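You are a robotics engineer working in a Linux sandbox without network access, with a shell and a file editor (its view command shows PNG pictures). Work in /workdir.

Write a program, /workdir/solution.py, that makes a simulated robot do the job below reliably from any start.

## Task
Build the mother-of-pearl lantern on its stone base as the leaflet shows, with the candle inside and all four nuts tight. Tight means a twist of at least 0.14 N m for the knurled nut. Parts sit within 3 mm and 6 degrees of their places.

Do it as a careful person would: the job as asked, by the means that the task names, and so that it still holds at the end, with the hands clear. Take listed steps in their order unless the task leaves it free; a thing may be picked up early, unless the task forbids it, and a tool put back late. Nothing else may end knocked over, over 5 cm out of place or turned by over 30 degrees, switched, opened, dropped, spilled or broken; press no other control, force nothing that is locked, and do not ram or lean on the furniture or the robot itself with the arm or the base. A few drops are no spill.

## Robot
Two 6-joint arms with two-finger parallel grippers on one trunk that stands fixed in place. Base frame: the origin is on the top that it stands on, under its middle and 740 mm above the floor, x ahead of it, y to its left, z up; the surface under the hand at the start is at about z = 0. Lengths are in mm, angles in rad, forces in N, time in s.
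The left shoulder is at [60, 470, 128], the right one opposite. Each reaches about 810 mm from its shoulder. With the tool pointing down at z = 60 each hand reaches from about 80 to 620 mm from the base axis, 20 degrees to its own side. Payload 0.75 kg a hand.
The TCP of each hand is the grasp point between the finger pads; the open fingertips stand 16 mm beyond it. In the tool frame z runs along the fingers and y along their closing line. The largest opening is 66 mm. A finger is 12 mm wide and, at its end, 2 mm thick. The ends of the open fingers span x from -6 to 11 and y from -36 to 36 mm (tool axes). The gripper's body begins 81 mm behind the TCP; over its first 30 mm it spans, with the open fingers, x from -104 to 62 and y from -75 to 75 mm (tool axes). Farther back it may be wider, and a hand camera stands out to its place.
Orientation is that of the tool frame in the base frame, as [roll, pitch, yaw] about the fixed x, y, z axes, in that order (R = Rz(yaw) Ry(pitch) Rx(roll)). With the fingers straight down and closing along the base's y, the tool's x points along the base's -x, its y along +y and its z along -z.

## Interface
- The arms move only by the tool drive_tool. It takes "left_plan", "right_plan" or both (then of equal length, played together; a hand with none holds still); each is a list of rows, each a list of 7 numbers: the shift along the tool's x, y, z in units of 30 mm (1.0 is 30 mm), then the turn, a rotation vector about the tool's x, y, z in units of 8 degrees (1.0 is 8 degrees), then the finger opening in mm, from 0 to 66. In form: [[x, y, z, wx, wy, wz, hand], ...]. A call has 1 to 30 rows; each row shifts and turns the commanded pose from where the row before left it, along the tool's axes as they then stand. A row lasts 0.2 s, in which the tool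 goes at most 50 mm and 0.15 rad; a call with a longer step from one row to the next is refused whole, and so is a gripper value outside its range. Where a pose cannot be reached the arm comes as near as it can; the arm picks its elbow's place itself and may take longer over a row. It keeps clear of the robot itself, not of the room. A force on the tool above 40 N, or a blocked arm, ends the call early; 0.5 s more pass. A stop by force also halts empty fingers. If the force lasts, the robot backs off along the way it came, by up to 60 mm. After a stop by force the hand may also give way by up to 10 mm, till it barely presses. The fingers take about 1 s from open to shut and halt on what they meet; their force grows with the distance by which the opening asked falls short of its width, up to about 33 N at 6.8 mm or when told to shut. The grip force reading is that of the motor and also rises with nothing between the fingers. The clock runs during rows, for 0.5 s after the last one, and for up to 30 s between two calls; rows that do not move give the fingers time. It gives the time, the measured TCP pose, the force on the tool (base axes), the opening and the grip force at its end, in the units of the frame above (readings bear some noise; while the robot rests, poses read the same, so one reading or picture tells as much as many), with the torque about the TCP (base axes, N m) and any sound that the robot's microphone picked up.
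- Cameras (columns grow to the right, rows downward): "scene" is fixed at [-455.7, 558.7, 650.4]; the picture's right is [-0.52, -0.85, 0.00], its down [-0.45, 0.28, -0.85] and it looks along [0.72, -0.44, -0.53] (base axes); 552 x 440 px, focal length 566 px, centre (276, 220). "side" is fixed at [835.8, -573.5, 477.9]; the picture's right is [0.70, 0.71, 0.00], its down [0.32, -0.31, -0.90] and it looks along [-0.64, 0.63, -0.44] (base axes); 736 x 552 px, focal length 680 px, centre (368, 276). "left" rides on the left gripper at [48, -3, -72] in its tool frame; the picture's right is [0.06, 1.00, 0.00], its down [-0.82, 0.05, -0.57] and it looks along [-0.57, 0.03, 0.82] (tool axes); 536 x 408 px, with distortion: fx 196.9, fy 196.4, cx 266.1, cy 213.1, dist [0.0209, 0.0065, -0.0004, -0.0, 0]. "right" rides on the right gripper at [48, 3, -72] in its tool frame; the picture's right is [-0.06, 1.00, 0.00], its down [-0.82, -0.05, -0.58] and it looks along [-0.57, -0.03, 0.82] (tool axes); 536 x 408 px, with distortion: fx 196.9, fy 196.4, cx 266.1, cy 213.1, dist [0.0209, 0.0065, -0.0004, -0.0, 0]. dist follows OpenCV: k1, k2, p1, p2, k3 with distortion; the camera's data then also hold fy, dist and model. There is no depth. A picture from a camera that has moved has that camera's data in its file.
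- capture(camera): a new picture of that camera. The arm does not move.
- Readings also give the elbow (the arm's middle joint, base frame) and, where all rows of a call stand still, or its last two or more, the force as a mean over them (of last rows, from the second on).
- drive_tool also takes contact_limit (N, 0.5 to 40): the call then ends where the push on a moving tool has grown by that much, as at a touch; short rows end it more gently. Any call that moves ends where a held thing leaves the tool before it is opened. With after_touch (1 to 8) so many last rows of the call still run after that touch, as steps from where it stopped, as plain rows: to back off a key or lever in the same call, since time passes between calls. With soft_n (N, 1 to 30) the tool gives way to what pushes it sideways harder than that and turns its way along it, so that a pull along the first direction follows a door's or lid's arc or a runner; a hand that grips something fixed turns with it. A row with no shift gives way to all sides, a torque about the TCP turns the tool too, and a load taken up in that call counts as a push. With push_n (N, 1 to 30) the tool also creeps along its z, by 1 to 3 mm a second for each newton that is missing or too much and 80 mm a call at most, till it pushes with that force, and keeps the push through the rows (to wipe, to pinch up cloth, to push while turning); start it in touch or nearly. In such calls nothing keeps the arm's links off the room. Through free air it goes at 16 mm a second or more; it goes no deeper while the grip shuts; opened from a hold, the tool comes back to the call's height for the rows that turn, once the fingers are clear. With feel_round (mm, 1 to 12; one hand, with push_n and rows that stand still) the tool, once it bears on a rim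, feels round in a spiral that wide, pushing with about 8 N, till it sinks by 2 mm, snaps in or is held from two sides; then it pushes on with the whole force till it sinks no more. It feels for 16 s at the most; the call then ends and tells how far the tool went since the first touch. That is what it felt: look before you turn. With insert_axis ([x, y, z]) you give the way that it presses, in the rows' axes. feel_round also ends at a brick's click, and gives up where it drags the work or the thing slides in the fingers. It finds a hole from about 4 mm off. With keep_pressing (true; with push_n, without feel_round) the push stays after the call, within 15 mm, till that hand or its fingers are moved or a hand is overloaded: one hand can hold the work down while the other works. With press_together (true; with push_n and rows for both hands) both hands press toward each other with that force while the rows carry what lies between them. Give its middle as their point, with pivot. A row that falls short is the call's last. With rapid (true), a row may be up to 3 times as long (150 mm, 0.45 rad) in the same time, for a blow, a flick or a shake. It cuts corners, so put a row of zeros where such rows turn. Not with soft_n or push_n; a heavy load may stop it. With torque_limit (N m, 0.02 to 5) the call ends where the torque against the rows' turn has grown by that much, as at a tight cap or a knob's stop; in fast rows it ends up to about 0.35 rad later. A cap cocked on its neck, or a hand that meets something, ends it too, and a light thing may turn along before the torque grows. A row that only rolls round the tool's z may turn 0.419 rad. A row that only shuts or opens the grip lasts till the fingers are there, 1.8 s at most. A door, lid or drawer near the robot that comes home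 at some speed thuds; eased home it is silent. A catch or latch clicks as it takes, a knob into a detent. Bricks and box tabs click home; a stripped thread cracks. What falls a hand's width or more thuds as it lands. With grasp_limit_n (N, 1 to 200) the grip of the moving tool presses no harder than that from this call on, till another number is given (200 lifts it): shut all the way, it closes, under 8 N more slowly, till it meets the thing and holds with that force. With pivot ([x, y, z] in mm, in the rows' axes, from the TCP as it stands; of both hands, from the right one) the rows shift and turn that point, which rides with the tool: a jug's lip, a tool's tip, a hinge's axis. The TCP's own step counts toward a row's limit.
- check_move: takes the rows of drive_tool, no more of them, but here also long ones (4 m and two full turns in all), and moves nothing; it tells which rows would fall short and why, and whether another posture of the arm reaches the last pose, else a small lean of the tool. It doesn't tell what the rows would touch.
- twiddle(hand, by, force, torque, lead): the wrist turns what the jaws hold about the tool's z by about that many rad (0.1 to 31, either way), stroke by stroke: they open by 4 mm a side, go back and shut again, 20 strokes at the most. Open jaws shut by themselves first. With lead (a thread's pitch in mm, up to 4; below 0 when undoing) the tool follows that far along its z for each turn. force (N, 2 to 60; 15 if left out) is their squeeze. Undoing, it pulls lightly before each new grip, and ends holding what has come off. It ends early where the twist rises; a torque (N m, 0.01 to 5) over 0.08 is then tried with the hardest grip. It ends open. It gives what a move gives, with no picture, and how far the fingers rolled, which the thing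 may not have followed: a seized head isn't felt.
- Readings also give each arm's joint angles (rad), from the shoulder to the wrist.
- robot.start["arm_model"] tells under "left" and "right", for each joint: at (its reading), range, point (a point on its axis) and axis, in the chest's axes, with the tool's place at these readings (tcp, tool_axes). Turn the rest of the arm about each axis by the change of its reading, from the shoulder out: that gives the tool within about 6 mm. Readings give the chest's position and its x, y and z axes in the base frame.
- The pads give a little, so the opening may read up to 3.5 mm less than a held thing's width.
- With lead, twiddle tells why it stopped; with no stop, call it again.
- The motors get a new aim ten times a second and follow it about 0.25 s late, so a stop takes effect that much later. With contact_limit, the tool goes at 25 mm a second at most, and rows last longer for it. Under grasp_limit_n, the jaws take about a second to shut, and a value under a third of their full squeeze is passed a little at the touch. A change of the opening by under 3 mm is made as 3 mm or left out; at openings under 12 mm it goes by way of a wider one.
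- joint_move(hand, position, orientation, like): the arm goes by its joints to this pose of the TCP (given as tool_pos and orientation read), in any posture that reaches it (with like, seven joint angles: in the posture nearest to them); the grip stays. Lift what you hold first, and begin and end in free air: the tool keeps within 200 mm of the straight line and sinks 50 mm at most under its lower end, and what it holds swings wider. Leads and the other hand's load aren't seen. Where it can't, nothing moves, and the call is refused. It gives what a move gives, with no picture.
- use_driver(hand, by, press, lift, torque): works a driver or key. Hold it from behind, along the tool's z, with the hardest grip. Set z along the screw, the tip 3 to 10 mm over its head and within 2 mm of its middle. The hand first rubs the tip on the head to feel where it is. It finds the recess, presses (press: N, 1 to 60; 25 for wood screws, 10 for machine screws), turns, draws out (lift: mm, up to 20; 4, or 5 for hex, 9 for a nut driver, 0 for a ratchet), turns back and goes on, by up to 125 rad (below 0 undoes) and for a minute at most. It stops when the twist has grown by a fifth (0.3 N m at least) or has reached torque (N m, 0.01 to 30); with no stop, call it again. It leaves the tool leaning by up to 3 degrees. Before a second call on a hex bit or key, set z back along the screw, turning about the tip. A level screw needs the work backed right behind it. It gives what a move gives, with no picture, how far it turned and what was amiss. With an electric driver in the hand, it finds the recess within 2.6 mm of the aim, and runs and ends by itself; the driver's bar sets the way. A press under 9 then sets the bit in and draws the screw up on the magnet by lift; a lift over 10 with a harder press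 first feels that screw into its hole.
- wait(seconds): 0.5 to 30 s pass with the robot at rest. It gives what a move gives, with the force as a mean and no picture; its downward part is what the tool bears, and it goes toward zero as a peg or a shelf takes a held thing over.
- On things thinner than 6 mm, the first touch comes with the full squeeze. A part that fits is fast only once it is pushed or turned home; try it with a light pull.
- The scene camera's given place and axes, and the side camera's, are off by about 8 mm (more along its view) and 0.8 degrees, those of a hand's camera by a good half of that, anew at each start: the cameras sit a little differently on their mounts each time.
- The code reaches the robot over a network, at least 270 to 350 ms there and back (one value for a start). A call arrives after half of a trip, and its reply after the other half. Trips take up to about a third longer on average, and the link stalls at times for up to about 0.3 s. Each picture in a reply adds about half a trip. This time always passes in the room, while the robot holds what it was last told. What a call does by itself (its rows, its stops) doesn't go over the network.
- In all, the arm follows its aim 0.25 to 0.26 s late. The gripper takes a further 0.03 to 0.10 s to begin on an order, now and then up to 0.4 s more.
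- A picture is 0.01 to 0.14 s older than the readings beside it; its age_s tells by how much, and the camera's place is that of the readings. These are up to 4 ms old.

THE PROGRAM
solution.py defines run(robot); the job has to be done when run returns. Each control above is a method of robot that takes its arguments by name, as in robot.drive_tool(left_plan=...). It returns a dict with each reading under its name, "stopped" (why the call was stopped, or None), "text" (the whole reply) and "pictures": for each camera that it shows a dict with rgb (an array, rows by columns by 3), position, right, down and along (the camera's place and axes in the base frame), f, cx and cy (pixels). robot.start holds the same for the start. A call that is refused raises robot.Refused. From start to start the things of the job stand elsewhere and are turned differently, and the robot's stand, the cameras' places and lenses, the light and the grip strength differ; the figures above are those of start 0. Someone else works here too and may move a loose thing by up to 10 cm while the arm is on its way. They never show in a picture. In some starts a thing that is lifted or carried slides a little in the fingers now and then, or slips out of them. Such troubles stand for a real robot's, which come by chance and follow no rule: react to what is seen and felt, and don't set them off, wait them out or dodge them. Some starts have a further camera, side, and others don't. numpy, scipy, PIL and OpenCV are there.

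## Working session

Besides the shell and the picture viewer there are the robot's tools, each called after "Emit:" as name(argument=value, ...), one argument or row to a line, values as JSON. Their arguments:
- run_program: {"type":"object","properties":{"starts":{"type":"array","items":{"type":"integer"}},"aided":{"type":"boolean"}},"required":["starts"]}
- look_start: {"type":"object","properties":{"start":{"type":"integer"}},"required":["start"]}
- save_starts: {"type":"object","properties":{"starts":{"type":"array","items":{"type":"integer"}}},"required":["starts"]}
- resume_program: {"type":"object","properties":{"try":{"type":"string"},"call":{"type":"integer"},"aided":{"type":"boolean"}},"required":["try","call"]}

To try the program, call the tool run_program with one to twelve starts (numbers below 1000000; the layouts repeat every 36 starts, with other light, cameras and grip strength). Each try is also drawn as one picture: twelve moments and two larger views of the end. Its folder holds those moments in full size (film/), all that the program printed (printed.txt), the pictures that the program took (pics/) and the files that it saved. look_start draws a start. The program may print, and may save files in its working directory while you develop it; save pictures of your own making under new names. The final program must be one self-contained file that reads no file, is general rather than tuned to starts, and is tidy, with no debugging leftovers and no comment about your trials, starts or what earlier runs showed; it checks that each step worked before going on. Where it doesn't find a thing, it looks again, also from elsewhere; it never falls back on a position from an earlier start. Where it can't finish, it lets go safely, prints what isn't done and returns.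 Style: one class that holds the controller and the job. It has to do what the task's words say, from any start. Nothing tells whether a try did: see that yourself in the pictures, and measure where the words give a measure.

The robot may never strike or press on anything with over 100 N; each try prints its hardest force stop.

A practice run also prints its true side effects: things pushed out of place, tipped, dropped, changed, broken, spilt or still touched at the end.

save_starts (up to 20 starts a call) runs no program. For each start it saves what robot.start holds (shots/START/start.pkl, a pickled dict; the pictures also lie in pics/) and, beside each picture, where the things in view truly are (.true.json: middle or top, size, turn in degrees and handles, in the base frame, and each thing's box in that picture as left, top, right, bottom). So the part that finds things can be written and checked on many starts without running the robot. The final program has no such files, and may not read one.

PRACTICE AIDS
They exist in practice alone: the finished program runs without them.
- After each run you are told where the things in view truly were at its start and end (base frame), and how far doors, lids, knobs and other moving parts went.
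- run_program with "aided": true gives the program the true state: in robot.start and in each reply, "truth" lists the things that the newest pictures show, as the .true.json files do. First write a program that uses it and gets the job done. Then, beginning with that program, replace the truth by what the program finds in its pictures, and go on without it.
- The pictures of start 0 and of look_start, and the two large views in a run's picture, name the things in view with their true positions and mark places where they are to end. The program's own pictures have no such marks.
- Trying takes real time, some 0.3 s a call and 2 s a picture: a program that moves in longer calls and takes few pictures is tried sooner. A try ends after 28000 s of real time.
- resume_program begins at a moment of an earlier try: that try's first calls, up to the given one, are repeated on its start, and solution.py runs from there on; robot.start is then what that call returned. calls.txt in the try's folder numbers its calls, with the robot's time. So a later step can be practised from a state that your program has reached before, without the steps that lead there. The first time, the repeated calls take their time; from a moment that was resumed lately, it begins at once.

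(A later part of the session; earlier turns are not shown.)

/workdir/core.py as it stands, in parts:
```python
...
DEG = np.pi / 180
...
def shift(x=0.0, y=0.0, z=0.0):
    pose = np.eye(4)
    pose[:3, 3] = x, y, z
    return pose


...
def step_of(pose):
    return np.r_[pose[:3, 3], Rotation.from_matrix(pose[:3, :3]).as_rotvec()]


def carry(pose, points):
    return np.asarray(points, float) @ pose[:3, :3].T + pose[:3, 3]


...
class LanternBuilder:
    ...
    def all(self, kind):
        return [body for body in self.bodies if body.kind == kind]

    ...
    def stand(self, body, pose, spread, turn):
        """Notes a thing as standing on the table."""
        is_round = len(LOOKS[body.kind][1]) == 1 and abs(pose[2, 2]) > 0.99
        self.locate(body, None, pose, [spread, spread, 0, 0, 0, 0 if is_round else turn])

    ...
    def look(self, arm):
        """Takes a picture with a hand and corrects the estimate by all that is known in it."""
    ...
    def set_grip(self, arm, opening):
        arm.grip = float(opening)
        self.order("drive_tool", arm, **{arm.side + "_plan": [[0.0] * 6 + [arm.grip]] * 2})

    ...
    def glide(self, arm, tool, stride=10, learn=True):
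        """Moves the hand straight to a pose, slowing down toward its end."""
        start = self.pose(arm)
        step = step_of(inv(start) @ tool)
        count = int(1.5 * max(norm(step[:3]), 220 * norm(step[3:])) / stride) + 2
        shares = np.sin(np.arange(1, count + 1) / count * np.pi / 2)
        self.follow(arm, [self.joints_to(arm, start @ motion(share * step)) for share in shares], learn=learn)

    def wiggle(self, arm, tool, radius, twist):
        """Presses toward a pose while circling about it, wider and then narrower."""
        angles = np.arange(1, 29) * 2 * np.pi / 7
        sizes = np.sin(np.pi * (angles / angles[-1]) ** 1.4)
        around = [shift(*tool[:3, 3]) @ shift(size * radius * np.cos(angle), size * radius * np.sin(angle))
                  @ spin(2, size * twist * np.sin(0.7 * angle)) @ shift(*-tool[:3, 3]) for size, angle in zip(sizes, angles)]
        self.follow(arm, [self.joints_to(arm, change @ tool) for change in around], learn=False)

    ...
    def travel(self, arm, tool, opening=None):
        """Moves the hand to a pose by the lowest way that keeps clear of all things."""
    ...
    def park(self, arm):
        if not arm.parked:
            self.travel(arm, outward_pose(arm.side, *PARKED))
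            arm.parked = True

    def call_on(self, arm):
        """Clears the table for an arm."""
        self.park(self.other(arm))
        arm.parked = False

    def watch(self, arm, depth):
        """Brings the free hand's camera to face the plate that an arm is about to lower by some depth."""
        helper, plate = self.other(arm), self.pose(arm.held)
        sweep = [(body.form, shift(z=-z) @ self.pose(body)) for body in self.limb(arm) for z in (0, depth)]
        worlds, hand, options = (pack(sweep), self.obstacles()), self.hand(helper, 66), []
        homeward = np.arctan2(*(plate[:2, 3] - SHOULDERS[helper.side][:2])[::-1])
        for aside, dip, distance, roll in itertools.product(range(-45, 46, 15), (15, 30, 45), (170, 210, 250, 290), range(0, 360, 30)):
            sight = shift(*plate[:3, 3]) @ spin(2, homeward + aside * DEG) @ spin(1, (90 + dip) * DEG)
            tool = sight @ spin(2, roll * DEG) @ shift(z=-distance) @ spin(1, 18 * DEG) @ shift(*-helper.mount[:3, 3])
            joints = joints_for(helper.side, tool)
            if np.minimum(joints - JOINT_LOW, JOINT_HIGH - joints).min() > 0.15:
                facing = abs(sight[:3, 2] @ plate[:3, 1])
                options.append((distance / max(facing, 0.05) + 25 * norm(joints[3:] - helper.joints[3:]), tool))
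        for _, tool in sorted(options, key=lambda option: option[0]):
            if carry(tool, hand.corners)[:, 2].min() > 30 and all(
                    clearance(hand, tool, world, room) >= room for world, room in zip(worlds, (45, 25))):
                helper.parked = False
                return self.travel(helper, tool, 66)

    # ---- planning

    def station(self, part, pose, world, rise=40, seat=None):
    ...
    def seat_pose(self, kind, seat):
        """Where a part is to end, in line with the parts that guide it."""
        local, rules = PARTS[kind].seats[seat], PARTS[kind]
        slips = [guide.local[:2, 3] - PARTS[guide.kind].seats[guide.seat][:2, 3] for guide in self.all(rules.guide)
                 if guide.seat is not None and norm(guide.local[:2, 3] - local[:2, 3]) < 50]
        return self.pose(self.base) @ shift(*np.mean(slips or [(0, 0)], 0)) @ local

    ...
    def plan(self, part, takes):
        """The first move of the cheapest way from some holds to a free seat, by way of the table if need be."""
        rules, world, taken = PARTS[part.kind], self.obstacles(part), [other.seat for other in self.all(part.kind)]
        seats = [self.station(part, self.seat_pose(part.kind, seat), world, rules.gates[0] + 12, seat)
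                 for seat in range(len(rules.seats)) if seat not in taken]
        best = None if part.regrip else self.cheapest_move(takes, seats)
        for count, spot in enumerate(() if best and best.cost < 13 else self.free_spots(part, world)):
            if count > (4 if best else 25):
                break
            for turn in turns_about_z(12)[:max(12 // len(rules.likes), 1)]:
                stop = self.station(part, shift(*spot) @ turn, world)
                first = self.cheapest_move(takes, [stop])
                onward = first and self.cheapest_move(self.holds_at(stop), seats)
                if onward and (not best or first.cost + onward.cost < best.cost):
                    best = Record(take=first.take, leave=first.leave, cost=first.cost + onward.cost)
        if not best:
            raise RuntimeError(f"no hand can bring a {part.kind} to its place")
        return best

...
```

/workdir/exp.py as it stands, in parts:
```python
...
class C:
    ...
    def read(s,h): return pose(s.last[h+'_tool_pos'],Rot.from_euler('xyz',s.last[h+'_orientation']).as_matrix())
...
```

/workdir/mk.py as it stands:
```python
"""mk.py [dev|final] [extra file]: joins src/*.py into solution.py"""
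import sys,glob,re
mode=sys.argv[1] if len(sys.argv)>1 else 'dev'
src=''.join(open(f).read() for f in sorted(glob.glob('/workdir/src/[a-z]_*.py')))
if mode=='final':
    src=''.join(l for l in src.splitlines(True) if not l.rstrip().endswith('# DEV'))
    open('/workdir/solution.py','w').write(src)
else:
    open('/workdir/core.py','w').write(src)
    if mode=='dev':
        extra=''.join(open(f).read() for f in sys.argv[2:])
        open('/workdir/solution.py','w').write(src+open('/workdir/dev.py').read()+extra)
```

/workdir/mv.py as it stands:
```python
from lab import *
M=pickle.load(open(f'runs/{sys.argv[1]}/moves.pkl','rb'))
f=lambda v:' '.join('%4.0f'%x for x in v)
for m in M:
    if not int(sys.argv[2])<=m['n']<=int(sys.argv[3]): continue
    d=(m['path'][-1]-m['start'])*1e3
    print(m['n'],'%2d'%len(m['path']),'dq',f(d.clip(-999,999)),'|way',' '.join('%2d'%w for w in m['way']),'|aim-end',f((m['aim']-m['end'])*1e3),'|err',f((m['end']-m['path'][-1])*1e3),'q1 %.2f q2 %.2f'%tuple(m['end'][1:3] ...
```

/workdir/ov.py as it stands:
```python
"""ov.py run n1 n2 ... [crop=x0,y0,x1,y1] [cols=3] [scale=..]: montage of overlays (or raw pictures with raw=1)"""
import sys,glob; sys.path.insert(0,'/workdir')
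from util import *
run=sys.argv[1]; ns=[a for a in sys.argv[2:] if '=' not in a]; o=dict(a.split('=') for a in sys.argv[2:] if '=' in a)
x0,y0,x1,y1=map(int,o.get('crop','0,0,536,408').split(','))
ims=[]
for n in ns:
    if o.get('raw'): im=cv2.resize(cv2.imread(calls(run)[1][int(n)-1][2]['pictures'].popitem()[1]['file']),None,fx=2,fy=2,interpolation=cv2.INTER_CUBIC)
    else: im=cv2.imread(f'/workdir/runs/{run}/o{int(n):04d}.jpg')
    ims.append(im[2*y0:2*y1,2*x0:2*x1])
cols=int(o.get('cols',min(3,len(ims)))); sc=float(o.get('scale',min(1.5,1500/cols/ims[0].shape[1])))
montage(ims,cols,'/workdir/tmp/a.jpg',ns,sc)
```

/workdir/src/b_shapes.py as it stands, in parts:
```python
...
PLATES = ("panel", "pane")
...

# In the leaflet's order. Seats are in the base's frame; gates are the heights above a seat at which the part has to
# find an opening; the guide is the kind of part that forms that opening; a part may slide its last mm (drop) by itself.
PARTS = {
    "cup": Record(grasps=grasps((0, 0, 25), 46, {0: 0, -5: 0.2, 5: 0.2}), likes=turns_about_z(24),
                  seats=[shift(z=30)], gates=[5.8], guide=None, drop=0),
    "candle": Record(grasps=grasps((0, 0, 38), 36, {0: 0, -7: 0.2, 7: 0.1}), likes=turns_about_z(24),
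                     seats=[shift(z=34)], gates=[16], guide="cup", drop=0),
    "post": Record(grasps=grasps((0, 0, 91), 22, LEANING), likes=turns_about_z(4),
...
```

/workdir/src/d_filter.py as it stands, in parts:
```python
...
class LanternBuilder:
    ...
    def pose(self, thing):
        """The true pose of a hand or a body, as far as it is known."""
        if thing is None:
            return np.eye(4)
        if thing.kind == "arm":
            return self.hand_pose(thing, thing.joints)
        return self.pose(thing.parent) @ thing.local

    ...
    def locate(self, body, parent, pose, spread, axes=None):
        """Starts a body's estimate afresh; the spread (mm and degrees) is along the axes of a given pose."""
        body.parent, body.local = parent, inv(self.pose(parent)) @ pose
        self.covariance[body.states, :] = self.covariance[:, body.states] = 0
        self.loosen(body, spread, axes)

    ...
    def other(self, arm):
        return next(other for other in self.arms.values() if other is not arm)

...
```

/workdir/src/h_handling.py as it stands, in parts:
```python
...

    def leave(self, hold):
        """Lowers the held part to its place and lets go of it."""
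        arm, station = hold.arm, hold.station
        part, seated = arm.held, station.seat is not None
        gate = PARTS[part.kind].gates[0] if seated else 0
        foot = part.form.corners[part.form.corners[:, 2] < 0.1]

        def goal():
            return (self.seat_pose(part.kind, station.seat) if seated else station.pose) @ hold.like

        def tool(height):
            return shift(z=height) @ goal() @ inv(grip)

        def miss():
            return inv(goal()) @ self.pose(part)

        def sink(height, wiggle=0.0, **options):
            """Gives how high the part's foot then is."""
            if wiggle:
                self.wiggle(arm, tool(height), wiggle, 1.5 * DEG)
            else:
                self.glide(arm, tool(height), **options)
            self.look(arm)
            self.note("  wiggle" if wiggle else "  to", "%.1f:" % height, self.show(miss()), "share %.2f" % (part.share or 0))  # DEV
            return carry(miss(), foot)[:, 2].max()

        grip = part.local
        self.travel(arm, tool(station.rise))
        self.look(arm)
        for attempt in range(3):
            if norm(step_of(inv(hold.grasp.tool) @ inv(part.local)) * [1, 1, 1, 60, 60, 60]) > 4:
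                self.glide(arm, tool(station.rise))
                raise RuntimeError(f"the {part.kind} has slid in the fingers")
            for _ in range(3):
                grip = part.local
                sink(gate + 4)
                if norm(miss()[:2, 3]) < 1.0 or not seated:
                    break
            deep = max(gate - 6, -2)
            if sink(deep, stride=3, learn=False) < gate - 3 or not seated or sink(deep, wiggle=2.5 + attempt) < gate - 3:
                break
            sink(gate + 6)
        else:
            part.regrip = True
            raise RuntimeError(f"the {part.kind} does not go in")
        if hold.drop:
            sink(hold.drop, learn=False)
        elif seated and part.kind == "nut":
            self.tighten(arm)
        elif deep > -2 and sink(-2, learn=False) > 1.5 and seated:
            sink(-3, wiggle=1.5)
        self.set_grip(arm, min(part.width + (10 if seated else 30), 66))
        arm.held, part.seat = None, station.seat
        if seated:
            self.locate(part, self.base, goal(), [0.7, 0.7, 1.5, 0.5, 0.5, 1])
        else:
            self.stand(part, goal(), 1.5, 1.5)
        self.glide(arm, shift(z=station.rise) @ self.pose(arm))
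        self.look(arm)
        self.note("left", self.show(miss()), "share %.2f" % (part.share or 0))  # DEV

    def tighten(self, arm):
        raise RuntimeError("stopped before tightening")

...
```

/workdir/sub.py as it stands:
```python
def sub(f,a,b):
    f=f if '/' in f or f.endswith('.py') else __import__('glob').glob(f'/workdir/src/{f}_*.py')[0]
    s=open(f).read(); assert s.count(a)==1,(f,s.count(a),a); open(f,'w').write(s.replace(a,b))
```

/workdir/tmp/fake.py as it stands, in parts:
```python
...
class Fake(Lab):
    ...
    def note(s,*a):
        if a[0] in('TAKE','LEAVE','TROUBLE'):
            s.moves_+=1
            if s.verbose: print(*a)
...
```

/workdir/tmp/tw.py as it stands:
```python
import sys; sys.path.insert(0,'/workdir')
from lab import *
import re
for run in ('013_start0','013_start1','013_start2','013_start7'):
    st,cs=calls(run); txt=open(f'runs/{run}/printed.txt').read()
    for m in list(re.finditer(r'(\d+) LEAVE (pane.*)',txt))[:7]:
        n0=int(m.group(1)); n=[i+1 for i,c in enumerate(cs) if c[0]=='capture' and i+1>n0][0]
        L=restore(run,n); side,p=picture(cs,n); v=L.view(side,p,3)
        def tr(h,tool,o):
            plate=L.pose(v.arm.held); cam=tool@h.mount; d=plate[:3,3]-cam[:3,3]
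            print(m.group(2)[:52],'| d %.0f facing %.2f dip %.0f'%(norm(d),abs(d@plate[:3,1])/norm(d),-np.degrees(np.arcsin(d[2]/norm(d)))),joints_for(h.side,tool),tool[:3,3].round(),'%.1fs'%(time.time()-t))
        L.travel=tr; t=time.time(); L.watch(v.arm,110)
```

```bash
cd /workdir && python - <<'E'
from sub import sub
sub('f','(15, 30, 45), (170, 210, 250, 290)','(15, 30, 45), (210, 250, 290, 330)')
sub('f','[:, 2].min() > 30 and all(','[:, 2].min() > 90 and all(')
sub('f','''                helper.parked = False
                return self.travel(helper, tool, 66)
''','''                helper.parked = False
                self.travel(helper, tool, 66)
                return [helper]
        return []
''')
s=open('src/h_handling.py').read()
a=s.index('    def leave(self, hold):'); b=s.index('    def tighten(')
s=s[:a]+'''    def leave(self, hold):
        """Lowers the held part to its place and lets go of it."""
        arm, station = hold.arm, hold.station
        part, seated = arm.held, station.seat is not None
        gate = PARTS[part.kind].gate if seated else 0
        foot = part.form.corners[part.form.corners[:, 2] < 0.1]

        def goal():
            return (self.seat_pose(part.kind, station.seat) if seated else station.pose) @ hold.like

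        def tool(height):
            return shift(z=height) @ goal() @ inv(grip)

        def miss():
            return inv(goal()) @ self.pose(part)

        def sink(height, wiggle=0.0, **options):
            """Gives how high the part's foot then is."""
            if wiggle:
                self.wiggle(arm, tool(height), wiggle, 1.5 * DEG)
            else:
                self.glide(arm, tool(height), **options)
            for eye in eyes:
                self.look(eye)
            self.note("  wiggle" if wiggle else "  to", "%.1f:" % height, self.show(miss()), "share %.2f" % (part.share or 0), self.show(grip @ inv(part.local)))  # DEV
            return carry(miss(), foot)[:, 2].max()

        def enter(depth, limit, wiggle):
            return sink(depth, stride=4, learn=False) < limit or sink(depth, wiggle) < limit

        grip = part.local
        self.call_on(arm)
        self.travel(arm, tool(station.rise))
        eyes = [arm] + (self.watch(arm, station.rise) if part.kind in PLATES else [])
        for eye in eyes:
            self.look(eye)
        end = hold.drop or -2
        for attempt in range(3):
            if norm(step_of(inv(hold.grasp.tool) @ inv(part.local)) * [1, 1, 1, 60, 60, 60]) > 4:
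                self.glide(arm, tool(station.rise))
                raise RuntimeError(f"the {part.kind} has slid in the fingers")
            for _ in range(3):
                grip = part.local
                sink(gate + 5)
                if norm(miss()[:2, 3]) < 1.2 or not seated:
                    break
            if not seated:
                sink(-1.5, stride=3, learn=False)
                break
            if part.kind == "nut":
                sink(gate - 3, stride=3, learn=False)
                self.tighten(arm)
                break
            steps = [(depth, depth + slack, wiggle) for depth, slack, wiggle in ((gate - 5, 3, 2.5 + attempt), (gate - 17, 5, 2))
                     if depth > end + 4]
            if all(enter(*step) for step in steps + [(end, end + 4, 1.5 if steps else 2.5 + attempt)]):
                break
            sink(gate + 8)
        else:
            part.regrip = True
            raise RuntimeError(f"the {part.kind} does not go in")
        self.set_grip(arm, min(part.width + (10 if seated else 30), 66))
        arm.held, part.seat = None, station.seat
        if seated:
            self.locate(part, self.base, goal(), [0.7, 0.7, 0.5, 0.5, 0.5, 1])
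        else:
            self.stand(part, goal(), 1.5, 1.5)
        self.glide(arm, shift(z=station.rise) @ self.pose(arm))
        for eye in eyes:
            self.look(eye)
            self.note("left", self.show(miss()), "share %.2f" % (part.share or 0))  # DEV

'''+s[b:]
open('src/h_handling.py','w').write(s)
import re
s=open('src/b_shapes.py').read()
s=re.sub(r'gates=\[([^\]]*)\]',r'gate=\1',s).replace('gates are the heights above a seat at which the part has to\n# find an opening','the gate is the height above a seat at which the part has to\n# find an opening')
open('src/b_shapes.py','w').write(s)
sub('g','rules.gates[0] + 12','rules.gate + 14')
sub('f','''        self.park(self.other(arm))
''','''        self.park(self.other(arm))
''')
E
python mk.py dev && python tmp/tw.py | cut -c1-150 | head -20; sed -n '/^PARTS/,$p' src/b_shapes.py
```

```text
panel 4 left tilt -0 [288.  -0.  36.] seat 1 q [-1.1 | d 250 facing 0.91 dip 15 [ 1.86  0.09  2.27 -1.73  1.28 -1.77] [140. -71. 189.] 0.1s
panel 3 left tilt -7 [332.  44.  36.] seat 0 q [-0.9 | d 250 facing 0.96 dip 15 [ 0.44  0.33  1.79  1.4   1.38 -0.44] [ 362. -116.  187.] 0.1s
panel 2 left tilt 11 [376.  -1.  36.] seat 3 q [-0.9 | d 250 facing 0.95 dip 15 [ 1.55  0.09  1.86 -1.16  1.06  2.32] [227. -41. 210.] 0.1s
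panel 1 left tilt 23 [120.  40.   0.] seat None q [- | d 290 facing 0.76 dip 15 [ 2.23  0.22  2.01 -1.1   1.22  2.14] [-29. -80. 115.] 0.1s
panel 1 right tilt -0 [332. -45.  36.] seat 2 q [0.9 | d 250 facing 0.97 dip 15 [-0.44  0.33  1.79 -1.39  1.38  0.44] [362. 116. 188.] 0.1s
pane 1 right tilt 14 [288.  -1.  76.] seat 1 q [ 1.0 | d 250 facing 0.91 dip 15 [-1.87  0.13  2.29  1.74  1.29  1.72] [136.  72. 175.] 0.1s
pane 2 right tilt 12 [332. -45.  76.] seat 2 q [ 1.0 | d 250 facing 0.97 dip 15 [-0.44  0.32  1.8  -1.39  1.38  0.44] [361. 117. 188.] 0.1s
panel 3 left tilt 23 [180.  20.   0.] seat None q [- | d 250 facing 0.67 dip 15 [ 1.94  0.02  2.34 -1.4   0.88  2.17] [ 75. -92. 105.] 0.1s
panel 3 right tilt -5 [ 287. -100.   36.] seat 1 q [ | d 250 facing 0.68 dip 30 [-1.54 -0.05  2.12  1.72  0.55  2.1 ] [177.   9. 219.] 0.1s
panel 1 right tilt 25 [140.  60.   0.] seat None q [ | d 250 facing 0.72 dip 30 [-2.14  0.18  1.94  0.86  1.46 -0.95] [ 16. 120. 132.] 0.1s
panel 1 right tilt -6 [ 375. -100.   36.] seat 3 q [ | d 250 facing 0.83 dip 30 [-1.45  0.52  0.91  0.67  1.41 -1.18] [247. -62. 250.] 0.1s
panel 4 left tilt -0 [100.  60.   0.] seat None q [- | d 290 facing 0.74 dip 15 [ 2.25  0.25  1.96 -1.11  1.21  2.11] [-46. -70. 117.] 0.1s
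panel 4 right tilt -6 [ 330. -144.   36.] seat 2 q [ | d 250 facing 0.96 dip 15 [-0.65  0.48  1.38 -1.23  1.24  0.62] [371.  12. 198.] 0.1s
panel 2 left tilt -0 [100.  60.   0.] seat None q [- | d 290 facing 0.73 dip 15 [ 2.24  0.25  1.96 -1.11  1.21  2.11] [-45. -69. 117.] 0.1s
panel 4 left tilt -7 [283.  -7.  36.] seat 0 q [-1.1 | d 250 facing 0.96 dip 15 [ 0.36  0.18  2.02  1.35  1.46 -0.54] [ 319. -167.  187.] 0.1s
panel 3 left tilt -6 [238. -50.  36.] seat 1 q [-1.2 | d 250 facing 0.90 dip 15 [ 1.95 -0.07  2.   -1.03  1.37  1.88] [  96. -110.  215.] 0.1s
panel 1 left tilt 26 [140. -40.   0.] seat None q [- | d 250 facing 0.71 dip 30 [ 2.03 -0.05  2.11 -0.82  1.13  1.82] [  32. -117.  143.] 0.1s
panel 1 right tilt -6 [281. -95.  36.] seat 2 q [0.9 | d 250 facing 0.96 dip 15 [-0.58  0.38  1.7  -1.4   1.36  0.4 ] [329.  62. 187.] 0.1s
panel 2 left tilt 24 [140. -20.   0.] seat None q [- | d 250 facing 0.71 dip 30 [ 2.01 -0.    2.05 -0.83  1.11  1.78] [ 33. -98. 143.] 0.1s
panel 2 left tilt 24 [140. -20.   0.] seat None q [- | d 250 facing 0.71 dip 30 [ 2.   -0.11  2.22 -0.95  0.92  2.39] [  37. -107.  136.] 0.1s
PARTS = {
    "cup": Record(grasps=grasps((0, 0, 25), 46, {0: 0, -5: 0.2, 5: 0.2}), likes=turns_about_z(24),
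                  seats=[shift(z=30)], gate=5.8, guide=None, drop=0),
    "candle": Record(grasps=grasps((0, 0, 38), 36, {0: 0, -7: 0.2, 7: 0.1}), likes=turns_about_z(24),
                     seats=[shift(z=34)], gate=16, guide="cup", drop=0),
    "post": Record(grasps=grasps((0, 0, 91), 22, LEANING), likes=turns_about_z(4),
                   seats=[shift(x, y, POST_FOOT) for x, y in RODS], gate=ROD_TIP - POST_FOOT, guide=None, drop=0),
    "panel": Record(grasps=grasps((0, 0, 42), 4, {0: 0, -6: 0.1, 12: 0.3, 24: 0.6, 36: 1.5}, 8), likes=turns_about_z(2),
                    seats=[turn @ shift(0, 44, DECK) for turn in turns_about_z(4)], gate=POST_TOP - DECK, guide="post", drop=16),
    "pane": Record(grasps=grasps((0, 0, 54), 4, LEANING, 8), likes=turns_about_z(2),
                   seats=[turn @ shift(0, 44, DECK + 40) for turn in turns_about_z(4)], gate=POST_TOP - DECK - 40,
                   guide="post", drop=0),
    "frame": Record(grasps=grasps((0, 42.6, 2.5), 35, {0: 0, 12: 0.3, 24: 1.0}, 7, 3, 15), likes=turns_about_z(4),
                    seats=[shift(z=POST_TOP)], gate=ROD_TIP - POST_TOP, guide=None, drop=0),
    "nut": Record(grasps=grasps((0, 0, 20), 21.6, {0: 0, 4: 1.5, 15: 1.0}, ahead=0), likes=turns_about_z(24),
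                  seats=[shift(x, y, POST_TOP + 10) for x, y in RODS], gate=ROD_TIP - POST_TOP - 10, guide=None, drop=0),
    "cowl": Record(grasps=grasps((0, 0, 34), 18.4, {0: 0, 12: 0.2, 24: 1.0}, 7, 1, 14), likes=turns_about_z(24),
                   seats=[shift(z=POST_TOP)], gate=10, guide="frame", drop=0),
}
```

Emit:
run_program(
  starts=[0,1,2],
)

```text
start 0: the program ran to its end; ended at 728 s after 349 calls; force stops 0; side effects: none; picture: runs/014_start0/film.png
truly, at the start (base frame, mm): candle cup middle [158.0, 177.0, 10.0], turned -43.0 degrees; pillar candle middle [370.0, 475.0, 20.0], turned -20.0 degrees; corner post middle [293.0, 359.0, 64.0], turned -91.0 degrees; corner post middle [292.0, 305.0, 64.0], turned -91.0 degrees; corner post middle [290.0, 251.0, 64.0], turned -91.0 degrees; corner post middle [289.0, 197.0, 64.0], turned -91.0 degrees; carved panel middle [380.0, 304.0, 25.0], turned 0.0 degrees; carved panel middle [380.0, 258.0, 25.0], turned 0.0 degrees; carved panel middle [380.0, 212.0, 25.0], turned 0.0 degrees; carved panel middle [380.0, 166.0, 25.0], turned 0.0 degrees; shell pane middle [379.0, -128.0, 34.0], turned -4.0 degrees; shell pane middle [376.0, -174.0, 34.0], turned -4.0 degrees; shell pane middle [373.0, -220.0, 34.0], turned -4.0 degrees; shell pane middle [370.0, -266.0, 34.0], turned -4.0 degrees; top frame middle [232.0, -315.0, 19.0], turned -79.0 degrees; copper cowl middle [118.0, 323.0, 26.0], turned 162.0 degrees
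truly, at the end (base frame, mm): candle cup middle [330.0, 0.0, 40.0], turned -58.0 degrees; pillar candle middle [329.0, -1.0, 54.0], turned -110.0 degrees; corner post middle [287.0, 44.0, 83.0], turned -179.0 degrees; corner post middle [287.0, -44.0, 83.0], turned 180.0 degrees; corner post middle [375.0, -44.0, 83.0], turned 178.0 degrees; corner post middle [374.0, 45.0, 83.0], turned -89.0 degrees; carved panel middle [330.0, 44.0, 56.0], turned 1.0 degrees; carved panel middle [287.0, 0.0, 56.0], turned -90.0 degrees; carved panel middle [98.0, 42.0, 2.0], turned -90.0 degrees; carved panel middle [380.0, 169.0, 25.0], turned 0.0 degrees; shell pane middle [379.0, -128.0, 34.0], turned -4.0 degrees; shell pane middle [376.0, -174.0, 34.0], turned -4.0 degrees; shell pane middle [373.0, -220.0, 34.0], turned -4.0 degrees; shell pane middle [370.0, -266.0, 34.0], turned -4.0 degrees; top frame middle [232.0, -315.0, 19.0], turned -79.0 degrees; copper cowl middle [118.0, 323.0, 26.0], turned 162.0 degrees
 346 left (-0.2 -2.7 0.0 | 0.0 0.0 -0.5) share 0.32
 347 left (-0.2 -2.7 0.0 | 0.0 0.0 -0.5) share 0.04
 347 TAKE panel 2 right tilt -6 [117.  40.   0.] seat None q [ 1.45  0.73  1.08  0.02  1.45 -0.04] cost 0.0 drop 0
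 349 TROUBLE the right hand has no free way
 349 TAKE panel 2 right tilt -6 [117.  40.   0.] seat None q [ 1.45  0.73  1.08  0.02  1.45 -0.04] cost 0.0 drop 0
 349 TROUBLE the right hand has no free way
 349 TAKE panel 2 right tilt -6 [117.  40.   0.] seat None q [ 1.45  0.73  1.08  0.02  1.45 -0.04] cost 0.0 drop 0
 349 TROUBLE the right hand has no free way
line 1319, in advance
    return self.take(move.take)
           ~~~~~~~~~^^^^^^^^^^^
  File "solution.py", line 1201, in take
    self.travel(arm, tool(hold.station.rise), grasp.opening)
    ~~~~~~~~~~~^^^^^^^^^^^^^^^^^^^^^^^^^^^^^^^^^^^^^^^^^^^^^
  File "solution.py", line 1058, in travel
    raise RuntimeError(f"the {arm.side} hand has no free way")
RuntimeError: the right hand has no free way

calls 349 cpu 48

start 1: the program ran to its end; ended at 593 s after 297 calls; force stops 0; side effects: lantern panel1 is still touched; picture: runs/014_start1/film.png
truly, at the start (base frame, mm): candle cup middle [185.0, 268.0, 10.0], turned -63.0 degrees; pillar candle middle [153.0, 101.0, 20.0], turned -179.0 degrees; corner post middle [282.0, 200.0, 64.0], turned -95.0 degrees; corner post middle [277.0, 147.0, 64.0], turned -95.0 degrees; corner post middle [273.0, 93.0, 64.0], turned -95.0 degrees; corner post middle [268.0, 39.0, 64.0], turned -95.0 degrees; carved panel middle [392.0, 196.0, 25.0], turned 3.0 degrees; carved panel middle [394.0, 150.0, 25.0], turned 3.0 degrees; carved panel middle [397.0, 104.0, 25.0], turned 3.0 degrees; carved panel middle [399.0, 58.0, 25.0], turned 3.0 degrees; shell pane middle [381.0, -228.0, 34.0], turned 7.0 degrees; shell pane middle [386.0, -274.0, 34.0], turned 7.0 degrees; shell pane middle [392.0, -320.0, 34.0], turned 7.0 degrees; shell pane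 middle [397.0, -365.0, 34.0], turned 7.0 degrees; top frame middle [419.0, -531.0, 19.0], turned -96.0 degrees; copper cowl middle [444.0, 361.0, 26.0], turned -27.0 degrees
truly, at the end (base frame, mm): candle cup middle [329.0, -100.0, 40.0], turned -63.0 degrees; pillar candle middle [328.0, -101.0, 54.0], turned -103.0 degrees; corner post middle [374.0, -144.0, 83.0], turned -180.0 degrees; corner post middle [286.0, -144.0, 83.0], turned -90.0 degrees; corner post middle [374.0, -57.0, 83.0], turned -90.0 degrees; corner post middle [286.0, -56.0, 83.0], turned -90.0 degrees; carved panel middle [392.0, 196.0, 25.0], turned 3.0 degrees; carved panel middle [161.0, 20.0, 61.0], turned -90.0 degrees; carved panel middle [397.0, 104.0, 25.0], turned 3.0 degrees; carved panel middle [399.0, 58.0, 25.0], turned 3.0 degrees; shell pane middle [381.0, -228.0, 34.0], turned 7.0 degrees; shell pane middle [386.0, -274.0, 34.0], turned 7.0 degrees; shell pane middle [392.0, -320.0, 34.0], turned 7.0 degrees; shell pane middle [397.0, -365.0, 34.0], turned 7.0 degrees; top frame middle [419.0, -531.0, 19.0], turned -96.0 degrees; copper cowl middle [444.0, 361.0, 26.0], turned -27.0 degrees
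  0.  -0.6] share 0.50
 290 gripped 3.1 of 4.0 23.9
 292 held (1.0 -0.1 0.8 | -0.1 -1.0 0.3) share 0.66
 292 LEAVE panel 3 left tilt 23 [160.  20.   0.] seat None q [-1.32  0.29  1.89 -0.17  0.58  0.41] cost 0.0 drop 0
 293 TROUBLE the right hand has no free way
 293 LEAVE panel 3 left tilt 23 [160.  20.   0.] seat None q [-1.32  0.29  1.89 -0.17  0.58  0.41] cost 0.0 drop 0
 295 TROUBLE the right hand has no free way
 295 LEAVE panel 3 left tilt 23 [160.  20.   0.] seat None q [-1.32  0.29  1.89 -0.17  0.58  0.41] cost 0.0 drop 0
 297 TROUBLE the right hand has no free way
 leave
    eyes = [arm] + (self.watch(arm, station.rise) if part.kind in PLATES else [])
                    ~~~~~~~~~~^^^^^^^^^^^^^^^^^^^
  File "solution.py", line 1092, in watch
    self.travel(helper, tool, 66)
    ~~~~~~~~~~~^^^^^^^^^^^^^^^^^^
  File "solution.py", line 1058, in travel
    raise RuntimeError(f"the {arm.side} hand has no free way")
RuntimeError: the right hand has no free way

calls 297 cpu 47

start 2: the program ran to its end; ended at 586 s after 283 calls; force stops 0; side effects: none; picture: runs/014_start2/film.png
truly, at the start (base frame, mm): candle cup middle [133.0, 236.0, 10.0], turned -132.0 degrees; pillar candle middle [393.0, 59.0, 20.0], turned -98.0 degrees; corner post middle [227.0, 242.0, 64.0], turned -89.0 degrees; corner post middle [228.0, 188.0, 64.0], turned -89.0 degrees; corner post middle [230.0, 134.0, 64.0], turned -89.0 degrees; corner post middle [231.0, 80.0, 64.0], turned -89.0 degrees; carved panel middle [323.0, 268.0, 25.0], turned 14.0 degrees; carved panel middle [334.0, 224.0, 25.0], turned 14.0 degrees; carved panel middle [345.0, 179.0, 25.0], turned 14.0 degrees; carved panel middle [356.0, 134.0, 25.0], turned 14.0 degrees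; shell pane middle [296.0, -218.0, 34.0], turned 12.0 degrees; shell pane middle [306.0, -263.0, 34.0], turned 12.0 degrees; shell pane middle [315.0, -308.0, 34.0], turned 12.0 degrees; shell pane middle [324.0, -353.0, 34.0], turned 12.0 degrees; top frame middle [303.0, -510.0, 19.0], turned -66.0 degrees; copper cowl middle [370.0, 389.0, 26.0], turned -59.0 degrees
truly, at the end (base frame, mm): candle cup middle [279.0, -49.0, 40.0], turned -133.0 degrees; pillar candle middle [279.0, -48.0, 54.0], turned -143.0 degrees; corner post middle [324.0, -94.0, 83.0], turned -90.0 degrees; corner post middle [236.0, -94.0, 83.0], turned -88.0 degrees; corner post middle [324.0, -6.0, 83.0], turned -90.0 degrees; corner post middle [236.0, -6.0, 83.0], turned -90.0 degrees; carved panel middle [281.0, -6.0, 56.0], turned 180.0 degrees; carved panel middle [236.0, -50.0, 56.0], turned 90.0 degrees; carved panel middle [344.0, 180.0, 25.0], turned 14.0 degrees; carved panel middle [139.0, -58.0, 20.0], turned -90.0 degrees; shell pane middle [296.0, -218.0, 34.0], turned 12.0 degrees; shell pane middle [306.0, -263.0, 34.0], turned 12.0 degrees; shell pane middle [315.0, -308.0, 34.0], turned 12.0 degrees; shell pane middle [324.0, -353.0, 34.0], turned 12.0 degrees; top frame middle [303.0, -510.0, 19.0], turned -66.0 degrees; copper cowl middle [370.0, 389.0, 26.0], turned -59.0 degrees
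one q [ 1.37  0.4   1.64  0.02  1.21 -0.26] cost 0.0 drop 0
 283 TROUBLE the right hand has no free way
 283 TAKE panel 1 right tilt -6 [142. -59.   0.] seat None q [ 1.37  0.4   1.64  0.02  1.21 -0.26] cost 0.0 drop 0
 283 TROUBLE the right hand has no free way
 283 TAKE panel 1 right tilt -6 [142. -59.   0.] seat None q [ 1.37  0.4   1.64  0.02  1.21 -0.26] cost 0.0 drop 0
 283 TROUBLE the right hand has no free way
 283 TAKE panel 1 right tilt -6 [142. -59.   0.] seat None q [ 1.37  0.4   1.64  0.02  1.21 -0.26] cost 0.0 drop 0
 283 TROUBLE the right hand has no free way
line 1319, in advance
    return self.take(move.take)
           ~~~~~~~~~^^^^^^^^^^^
  File "solution.py", line 1201, in take
    self.travel(arm, tool(hold.station.rise), grasp.opening)
    ~~~~~~~~~~~^^^^^^^^^^^^^^^^^^^^^^^^^^^^^^^^^^^^^^^^^^^^^
  File "solution.py", line 1058, in travel
    raise RuntimeError(f"the {arm.side} hand has no free way")
RuntimeError: the right hand has no free way

calls 283 cpu 43
```

```bash
cd /workdir && grep -v "discover" runs/014_start0/printed.txt | cut -c1-140 | awk '/TAKE panel /{p=1} p' | head -75; grep -c . runs/014_start0/printed.txt;  grep TROUBLE runs/014_start*/printed.txt | grep -v "free way"
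```

```text
 186 TAKE panel 4 left tilt -6 [382. 303.   5.] seat None q [-0.46  0.24  1.9  -0.03  1.1  -0.41] cost 0.0 drop 0
 191 take miss [-0.1 -1.  -1.2] [-0.1 -0.2 -0.3] share 0.53
 192 gripped 2.9 of 4.0 32.9
 194 held (0.1 -0.0 0.4 | -0.0 -0.9 0.1) share 0.62
 194 LEAVE panel 4 left tilt -7 [332.  44.  36.] seat 0 q [-0.97  0.63  1.14 -0.08  1.44 -0.93] cost 4.1 drop 6
 201   to 104.2: (1.1 -0.1 105.3 | 0.1 -0.5 -0.3) share 0.43 (-0.3 0.0 0.7 | 0.0 0.8 -0.0)
 204   to 94.2: (1.0 -0.2 97.0 | -0.0 -0.9 -0.4) share 0.41 (-0.5 0.0 1.0 | 0.0 0.8 -0.3)
 207   wiggle 94.2: (-0.2 -0.8 94.3 | 0.0 -0.8 -0.3) share 0.46 (-0.4 0.2 0.9 | 0.2 0.9 0.0)
 210   to 82.2: (1.9 -0.1 84.1 | -0.0 -1.5 0.3) share 0.42 (-0.2 0.2 1.1 | 0.3 1.4 0.1)
 213   to 6.0: (0.3 -0.2 6.8 | 0.5 -0.4 0.0) share 0.25 (-0.1 0.1 0.3 | 0.3 0.3 0.0)
 216 left (0.0 0.0 0.0 | -0.0 0.0 0.4) share 0.62
 217 left (0.1 0.0 -0.1 | -0.0 -0.2 0.5) share 0.35
 217 TAKE panel 3 left tilt 0 [382. 257.   5.] seat None q [-0.59  0.25  1.88  0.03  1.02 -0.57] cost 0.0 drop 0
 222 take miss [ 0.5 -0.2 -1.5] [0.4 0.  0.3] share 0.71
 223 gripped 2.9 of 4.0 33.0
 225 held (0.2 -0.0 1.1 | 0.0 -0.2 0.1) share 0.65
 225 LEAVE panel 3 left tilt -0 [289.  -1.  36.] seat 1 q [-1.13  0.65  1.1   0.02  1.4   0.46] cost 3.9 drop 10
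 233   to 104.2: (2.1 0.1 104.2 | 0.3 -0.4 0.1) share 0.64 (-0.2 0.1 0.1 | 0.1 0.3 -0.0)
 236   to 104.2: (2.3 0.0 106.7 | 0.3 -0.8 0.1) share 0.67 (0.0 0.0 -0.1 | 0.0 0.3 0.0)
 239   to 104.2: (1.5 0.8 106.2 | 0.3 -0.1 0.1) share 0.64 (0.0 0.0 0.1 | 0.1 -0.1 -0.0)
 242   to 94.2: (1.5 -0.1 94.7 | 0.0 -0.1 0.0) share 0.68 (-0.1 0.0 0.2 | 0.2 -0.2 -0.1)
 245   to 82.2: (0.6 0.2 82.6 | 0.1 0.4 0.2) share 0.65 (0.2 -0.0 0.2 | 0.2 -0.7 0.0)
 248   to 10.0: (1.3 0.6 12.3 | 0.4 -0.7 -0.0) share 0.28 (0.2 0.0 0.5 | 0.2 0.7 0.1)
 251 left (-0.0 0.0 0.0 | -0.0 0.0 -0.2) share 0.57
 252 left (-0.0 0.3 1.1 | 0.2 -0.0 -0.2) share 0.25
 252 TAKE panel 2 left tilt 12 [381. 213.   5.] seat None q [-0.77  0.25  1.89  0.24  0.87 -0.86] cost 0.1 drop 0
 258 take miss [ 0.6 -0.7 -2.1] [ 0.3 -0.2  0.2] share 0.44
 260 take miss [ 1.1  0.  -1.2] [-0.   0.1  0.2] share 0.55
 261 gripped 2.9 of 4.0 32.5
 263 held (-1.1 -0.1 1.2 | -0.6 -1.0 0.2) share 0.52
 263 LEAVE panel 2 left tilt 11 [376.  -1.  36.] seat 3 q [-0.95  0.71  1.01 -0.1   1.28  0.67] cost 5.7 drop 8
 271   to 104.2: (0.7 1.2 105.1 | 0.2 -0.0 0.3) share 0.48 (0.2 0.1 0.1 | -0.0 0.2 0.1)
 274   to 104.2: (0.3 1.2 106.2 | 0.2 0.2 0.2) share 0.49 (0.0 0.0 0.2 | -0.1 -0.2 -0.0)
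 277   to 104.2: (1.2 1.8 105.1 | 0.4 -0.5 0.4) share 0.49 (-0.3 -0.0 -0.1 | 0.1 0.4 0.0)
 280   to 94.2: (0.1 1.2 96.5 | 0.4 -0.2 0.4) share 0.43 (-0.1 -0.0 0.1 | 0.1 -0.0 0.0)
 283   to 82.2: (0.3 0.8 85.8 | 0.5 -0.3 0.1) share 0.49 (-0.0 -0.0 0.0 | 0.1 -0.0 0.0)
 287   to 8.0: (2.0 1.3 17.6 | 0.7 -0.8 -0.0) share 0.18 (-0.0 -0.0 0.0 | 0.1 -0.0 0.0)
 290   wiggle 8.0: (2.6 1.1 16.3 | 0.9 -0.9 0.1) share 0.14 (-0.0 -0.0 0.0 | 0.1 -0.0 0.0)
 293   to 107.2: (-0.9 2.3 110.4 | 0.5 1.0 -0.1) share 0.42 (0.1 -0.0 -0.2 | -0.1 -1.3 -0.1)
 296   to 104.2: (1.0 -0.2 106.1 | -0.1 -0.8 0.0) share 0.49 (-0.4 0.0 0.2 | -0.1 0.6 0.0)
 299   to 94.2: (0.8 0.7 96.9 | 0.5 -0.4 0.1) share 0.45 (-0.2 0.0 0.1 | 0.2 -0.1 0.0)
 302   to 82.2: (-0.1 0.6 83.0 | 0.6 -0.3 0.2) share 0.51 (-0.1 0.0 -0.0 | 0.3 -0.1 0.0)
 305   to 8.0: (1.9 1.5 20.4 | 1.0 -1.0 0.4) share 0.17 (-0.1 0.0 -0.0 | 0.3 -0.1 0.0)
 308   wiggle 8.0: (2.9 1.3 19.2 | 1.3 -1.2 0.0) share 0.15 (-0.1 0.0 -0.0 | 0.3 -0.1 0.0)
 311   to 107.2: (-1.1 1.5 109.3 | 0.4 0.8 0.0) share 0.47 (-0.1 -0.0 -0.1 | 0.1 -1.0 -0.1)
 314   to 104.2: (0.7 0.6 105.8 | 0.4 -0.0 0.3) share 0.42 (0.6 0.1 0.2 | 0.0 -0.1 0.0)
 317   to 94.2: (0.0 0.1 94.9 | 0.3 -0.1 0.2) share 0.54 (0.0 0.1 -0.2 | 0.2 -0.1 -0.1)
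 320   to 82.2: (0.3 1.0 85.4 | 0.6 0.2 0.4) share 0.46 (0.2 0.1 -0.0 | 0.3 -0.6 -0.0)
 324   to 8.0: (2.2 1.3 21.0 | 0.9 -0.4 0.1) share 0.16 (0.2 0.1 -0.0 | 0.3 -0.6 0.0)
 327   wiggle 8.0: (2.6 1.1 20.9 | 1.0 -0.7 0.2) share 0.15 (0.2 0.1 -0.0 | 0.3 -0.6 0.0)
 330   to 107.2: (-1.0 1.5 108.6 | 0.5 1.6 -0.1) share 0.43 (0.5 0.1 0.1 | 0.2 -1.8 0.1)
 330 TROUBLE the panel does not go in
 330 LEAVE panel 2 left tilt 16 [120.  40.   0.] seat None q [-1.42  0.25  1.93 -0.07  0.68  0.24] cost 0.0 drop 0
 340   to 5.0: (-0.9 0.3 3.7 | -0.1 -0.4 0.2) share 0.36 (-1.0 -0.1 -0.7 | 0.0 0.5 -0.0)
 343   to -1.5: (0.3 0.7 -1.5 | -0.0 -0.9 -0.0) share 0.36 (-1.1 -0.1 -1.0 | -0.1 0.6 0.1)
 346 left (-0.2 -2.7 0.0 | 0.0 0.0 -0.5) share 0.32
 347 left (-0.2 -2.7 0.0 | 0.0 0.0 -0.5) share 0.04
 347 TAKE panel 2 right tilt -6 [117.  40.   0.] seat None q [ 1.45  0.73  1.08  0.02  1.45 -0.04] cost 0.0 drop 0
 349 TROUBLE the right hand has no free way
 349 TAKE panel 2 right tilt -6 [117.  40.   0.] seat None q [ 1.45  0.73  1.08  0.02  1.45 -0.04] cost 0.0 drop 0
 349 TROUBLE the right hand has no free way
 349 TAKE panel 2 right tilt -6 [117.  40.   0.] seat None q [ 1.45  0.73  1.08  0.02  1.45 -0.04] cost 0.0 drop 0
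 349 TROUBLE the right hand has no free way
line 1319, in advance
    return self.take(move.take)
           ~~~~~~~~~^^^^^^^^^^^
  File "solution.py", line 1201, in take
    self.travel(arm, tool(hold.station.rise), grasp.opening)
    ~~~~~~~~~~~^^^^^^^^^^^^^^^^^^^^^^^^^^^^^^^^^^^^^^^^^^^^^
  File "solution.py", line 1058, in travel
    raise RuntimeError(f"the {arm.side} hand has no free way")
RuntimeError: the right hand has no free way

calls 349 cpu 48                                                                                                                            
156
runs/014_start0/printed.txt: 330 TROUBLE the panel does not go in
runs/014_start1/printed.txt: 244 TROUBLE the post does not go in
```

```bash
cd /workdir && python ov.py 014_start0 201 233 271 287 305 327 343 346 347 cols=3 crop=110,40,420,280 scale=0.8; python mv.py 014_start0 338 347; grep -v "discover" runs/014_start1/printed.txt | cut -c1-140 | awk '$1>=200 && $1<=262'
```

```text
338  6 dq   -1   52   44    5 -104    4 |way -1  1  1  1 -1  1 |aim-end   -1  -11   15   -3  -15   11 |err    1   -2    3    0   -0   -5 q1 0.23 q2 1.94
341  5 dq   -1   12    7   -1  -21    5 |way -1  1  1  1 -1  1 |aim-end   -1   -8   15   -4  -13    5 |err    1   -5    3    2   -2    1 q1 0.24 q2 1.94
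345  8 dq    0  -69  -55   11  124  -15 |way -1 -1 -1  1  1 -1 |aim-end   -0  -44   -3   -4   -4    3 |err    0   -3    6    2   -1    1 q1 0.17 q2 1.90
 201 take miss [0.3 2.1 0.4] [-0.1  0.1  0. ] share 0.64
 203 take miss [-2.1  1.8  0.5] [-0.1 -0.4 -0. ] share 0.64
 204 gripped 21.1 of 22.0 24.3
 206 held (1.9 0.3 -0.9 | 0.9 0.5 -0.0) share 0.58
 206 LEAVE post 4 right tilt 13 [ 374. -143.   31.] seat 1 q [ 0.86  0.27  1.59 -0.17  1.14  0.89] cost 0.1 drop 0
 210   to 127.5: (-3.0 0.1 130.4 | 0.1 0.1 -0.3) share 0.46 (-0.1 0.0 0.1 | -0.0 0.0 -0.2)
 212   to 127.5: (-3.6 0.4 129.1 | 0.1 0.3 0.1) share 0.46 (0.0 0.0 0.0 | -0.0 0.0 -0.1)
 214   to 127.5: (-4.5 0.1 128.4 | -0.0 1.1 0.0) share 0.46 (-0.1 0.0 -0.2 | -0.0 -0.7 -0.1)
 216   to 117.5: (-3.9 0.4 121.9 | 0.5 0.7 0.3) share 0.47 (-0.1 0.0 -0.1 | -0.0 -0.7 -0.1)
 218   wiggle 117.5: (-3.5 0.5 122.0 | 0.8 1.0 0.0) share 0.46 (-0.0 0.1 -0.1 | 0.4 -1.3 -0.1)
 220   to 130.5: (-3.0 0.3 131.8 | 0.7 0.6 -0.1) share 0.48 (0.1 0.1 0.1 | 0.5 -0.5 -0.1)
 222   to 127.5: (-1.4 -0.2 128.1 | 0.3 0.3 0.0) share 0.48 (-0.0 0.0 0.1 | 0.0 0.1 0.0)
 224   to 127.5: (-1.1 0.7 128.5 | 0.4 0.3 0.1) share 0.48 (0.0 0.0 -0.0 | 0.0 -0.0 0.0)
 226   to 127.5: (-0.8 1.1 128.7 | 0.4 0.3 0.1) share 0.48 (0.0 0.0 -0.1 | 0.0 -0.0 0.0)
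 228   to 117.5: (-0.8 0.9 122.1 | 0.7 -0.3 0.3) share 0.48 (-0.0 0.0 -0.0 | 0.1 -0.0 0.0)
 230   wiggle 117.5: (-2.3 0.8 122.2 | 0.5 0.1 0.2) share 0.48 (0.1 0.0 0.1 | 0.2 -0.5 -0.0)
 232   to 130.5: (-2.9 1.3 131.4 | 0.4 0.5 0.1) share 0.48 (0.2 0.1 -0.0 | 0.3 -0.6 -0.1)
 234   to 127.5: (-2.2 1.4 127.1 | 0.3 0.5 0.2) share 0.48 (-0.0 -0.0 0.1 | 0.0 0.0 0.0)
 236   to 127.5: (-2.2 1.3 126.6 | 0.2 0.5 0.2) share 0.46 (-0.0 0.0 -0.0 | 0.0 -0.0 0.0)
 238   to 127.5: (-2.2 1.2 126.2 | 0.2 0.6 0.2) share 0.47 (-0.0 -0.0 0.0 | -0.0 -0.0 -0.0)
 240   to 117.5: (-2.4 0.7 122.1 | 0.4 0.0 0.5) share 0.46 (0.1 0.0 -0.1 | 0.0 -0.0 0.0)
 242   wiggle 117.5: (-2.0 1.2 122.4 | 0.5 1.1 0.2) share 0.47 (0.3 0.0 0.3 | 0.3 -1.5 -0.1)
 244   to 130.5: (-2.9 1.1 131.3 | 0.4 1.4 0.0) share 0.44 (0.2 0.1 0.3 | 0.4 -1.5 -0.1)
 244 TROUBLE the post does not go in
 244 LEAVE post 4 right tilt 15 [120.  40.   0.] seat None q [ 1.44  0.44  1.44  0.04  1.01 -0.19] cost 0.0 drop 0
 248   to 5.0: (1.0 2.0 3.5 | -0.1 0.2 -0.1) share 0.57 (-0.0 -0.0 -0.1 | -0.0 -0.2 -0.0)
 250   to -1.5: (1.8 1.8 1.3 | -0.0 0.9 -0.2) share 0.56 (0.3 0.0 0.0 | 0.1 -1.6 -0.0)
 253 left (2.0 1.7 0.0 | 0.0 0.0 0.1) share 0.66
 253 TAKE post 4 right tilt 12 [118.  42.   0.] seat None q [ 1.44  0.46  1.39  0.03  1.09 -0.18] cost 0.0 drop 0
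 257 take miss [-0.3  2.   2.3] [-0.   0.   0.1] share 0.62
 259 take miss [2.3 2.3 2.5] [-0.1  0.7  0.1] share 0.66
 261 take miss [0.1 2.2 1.5] [-0.1  0.1  0.2] share 0.62
 262 gripped 21.2 of 22.0 24.6
```

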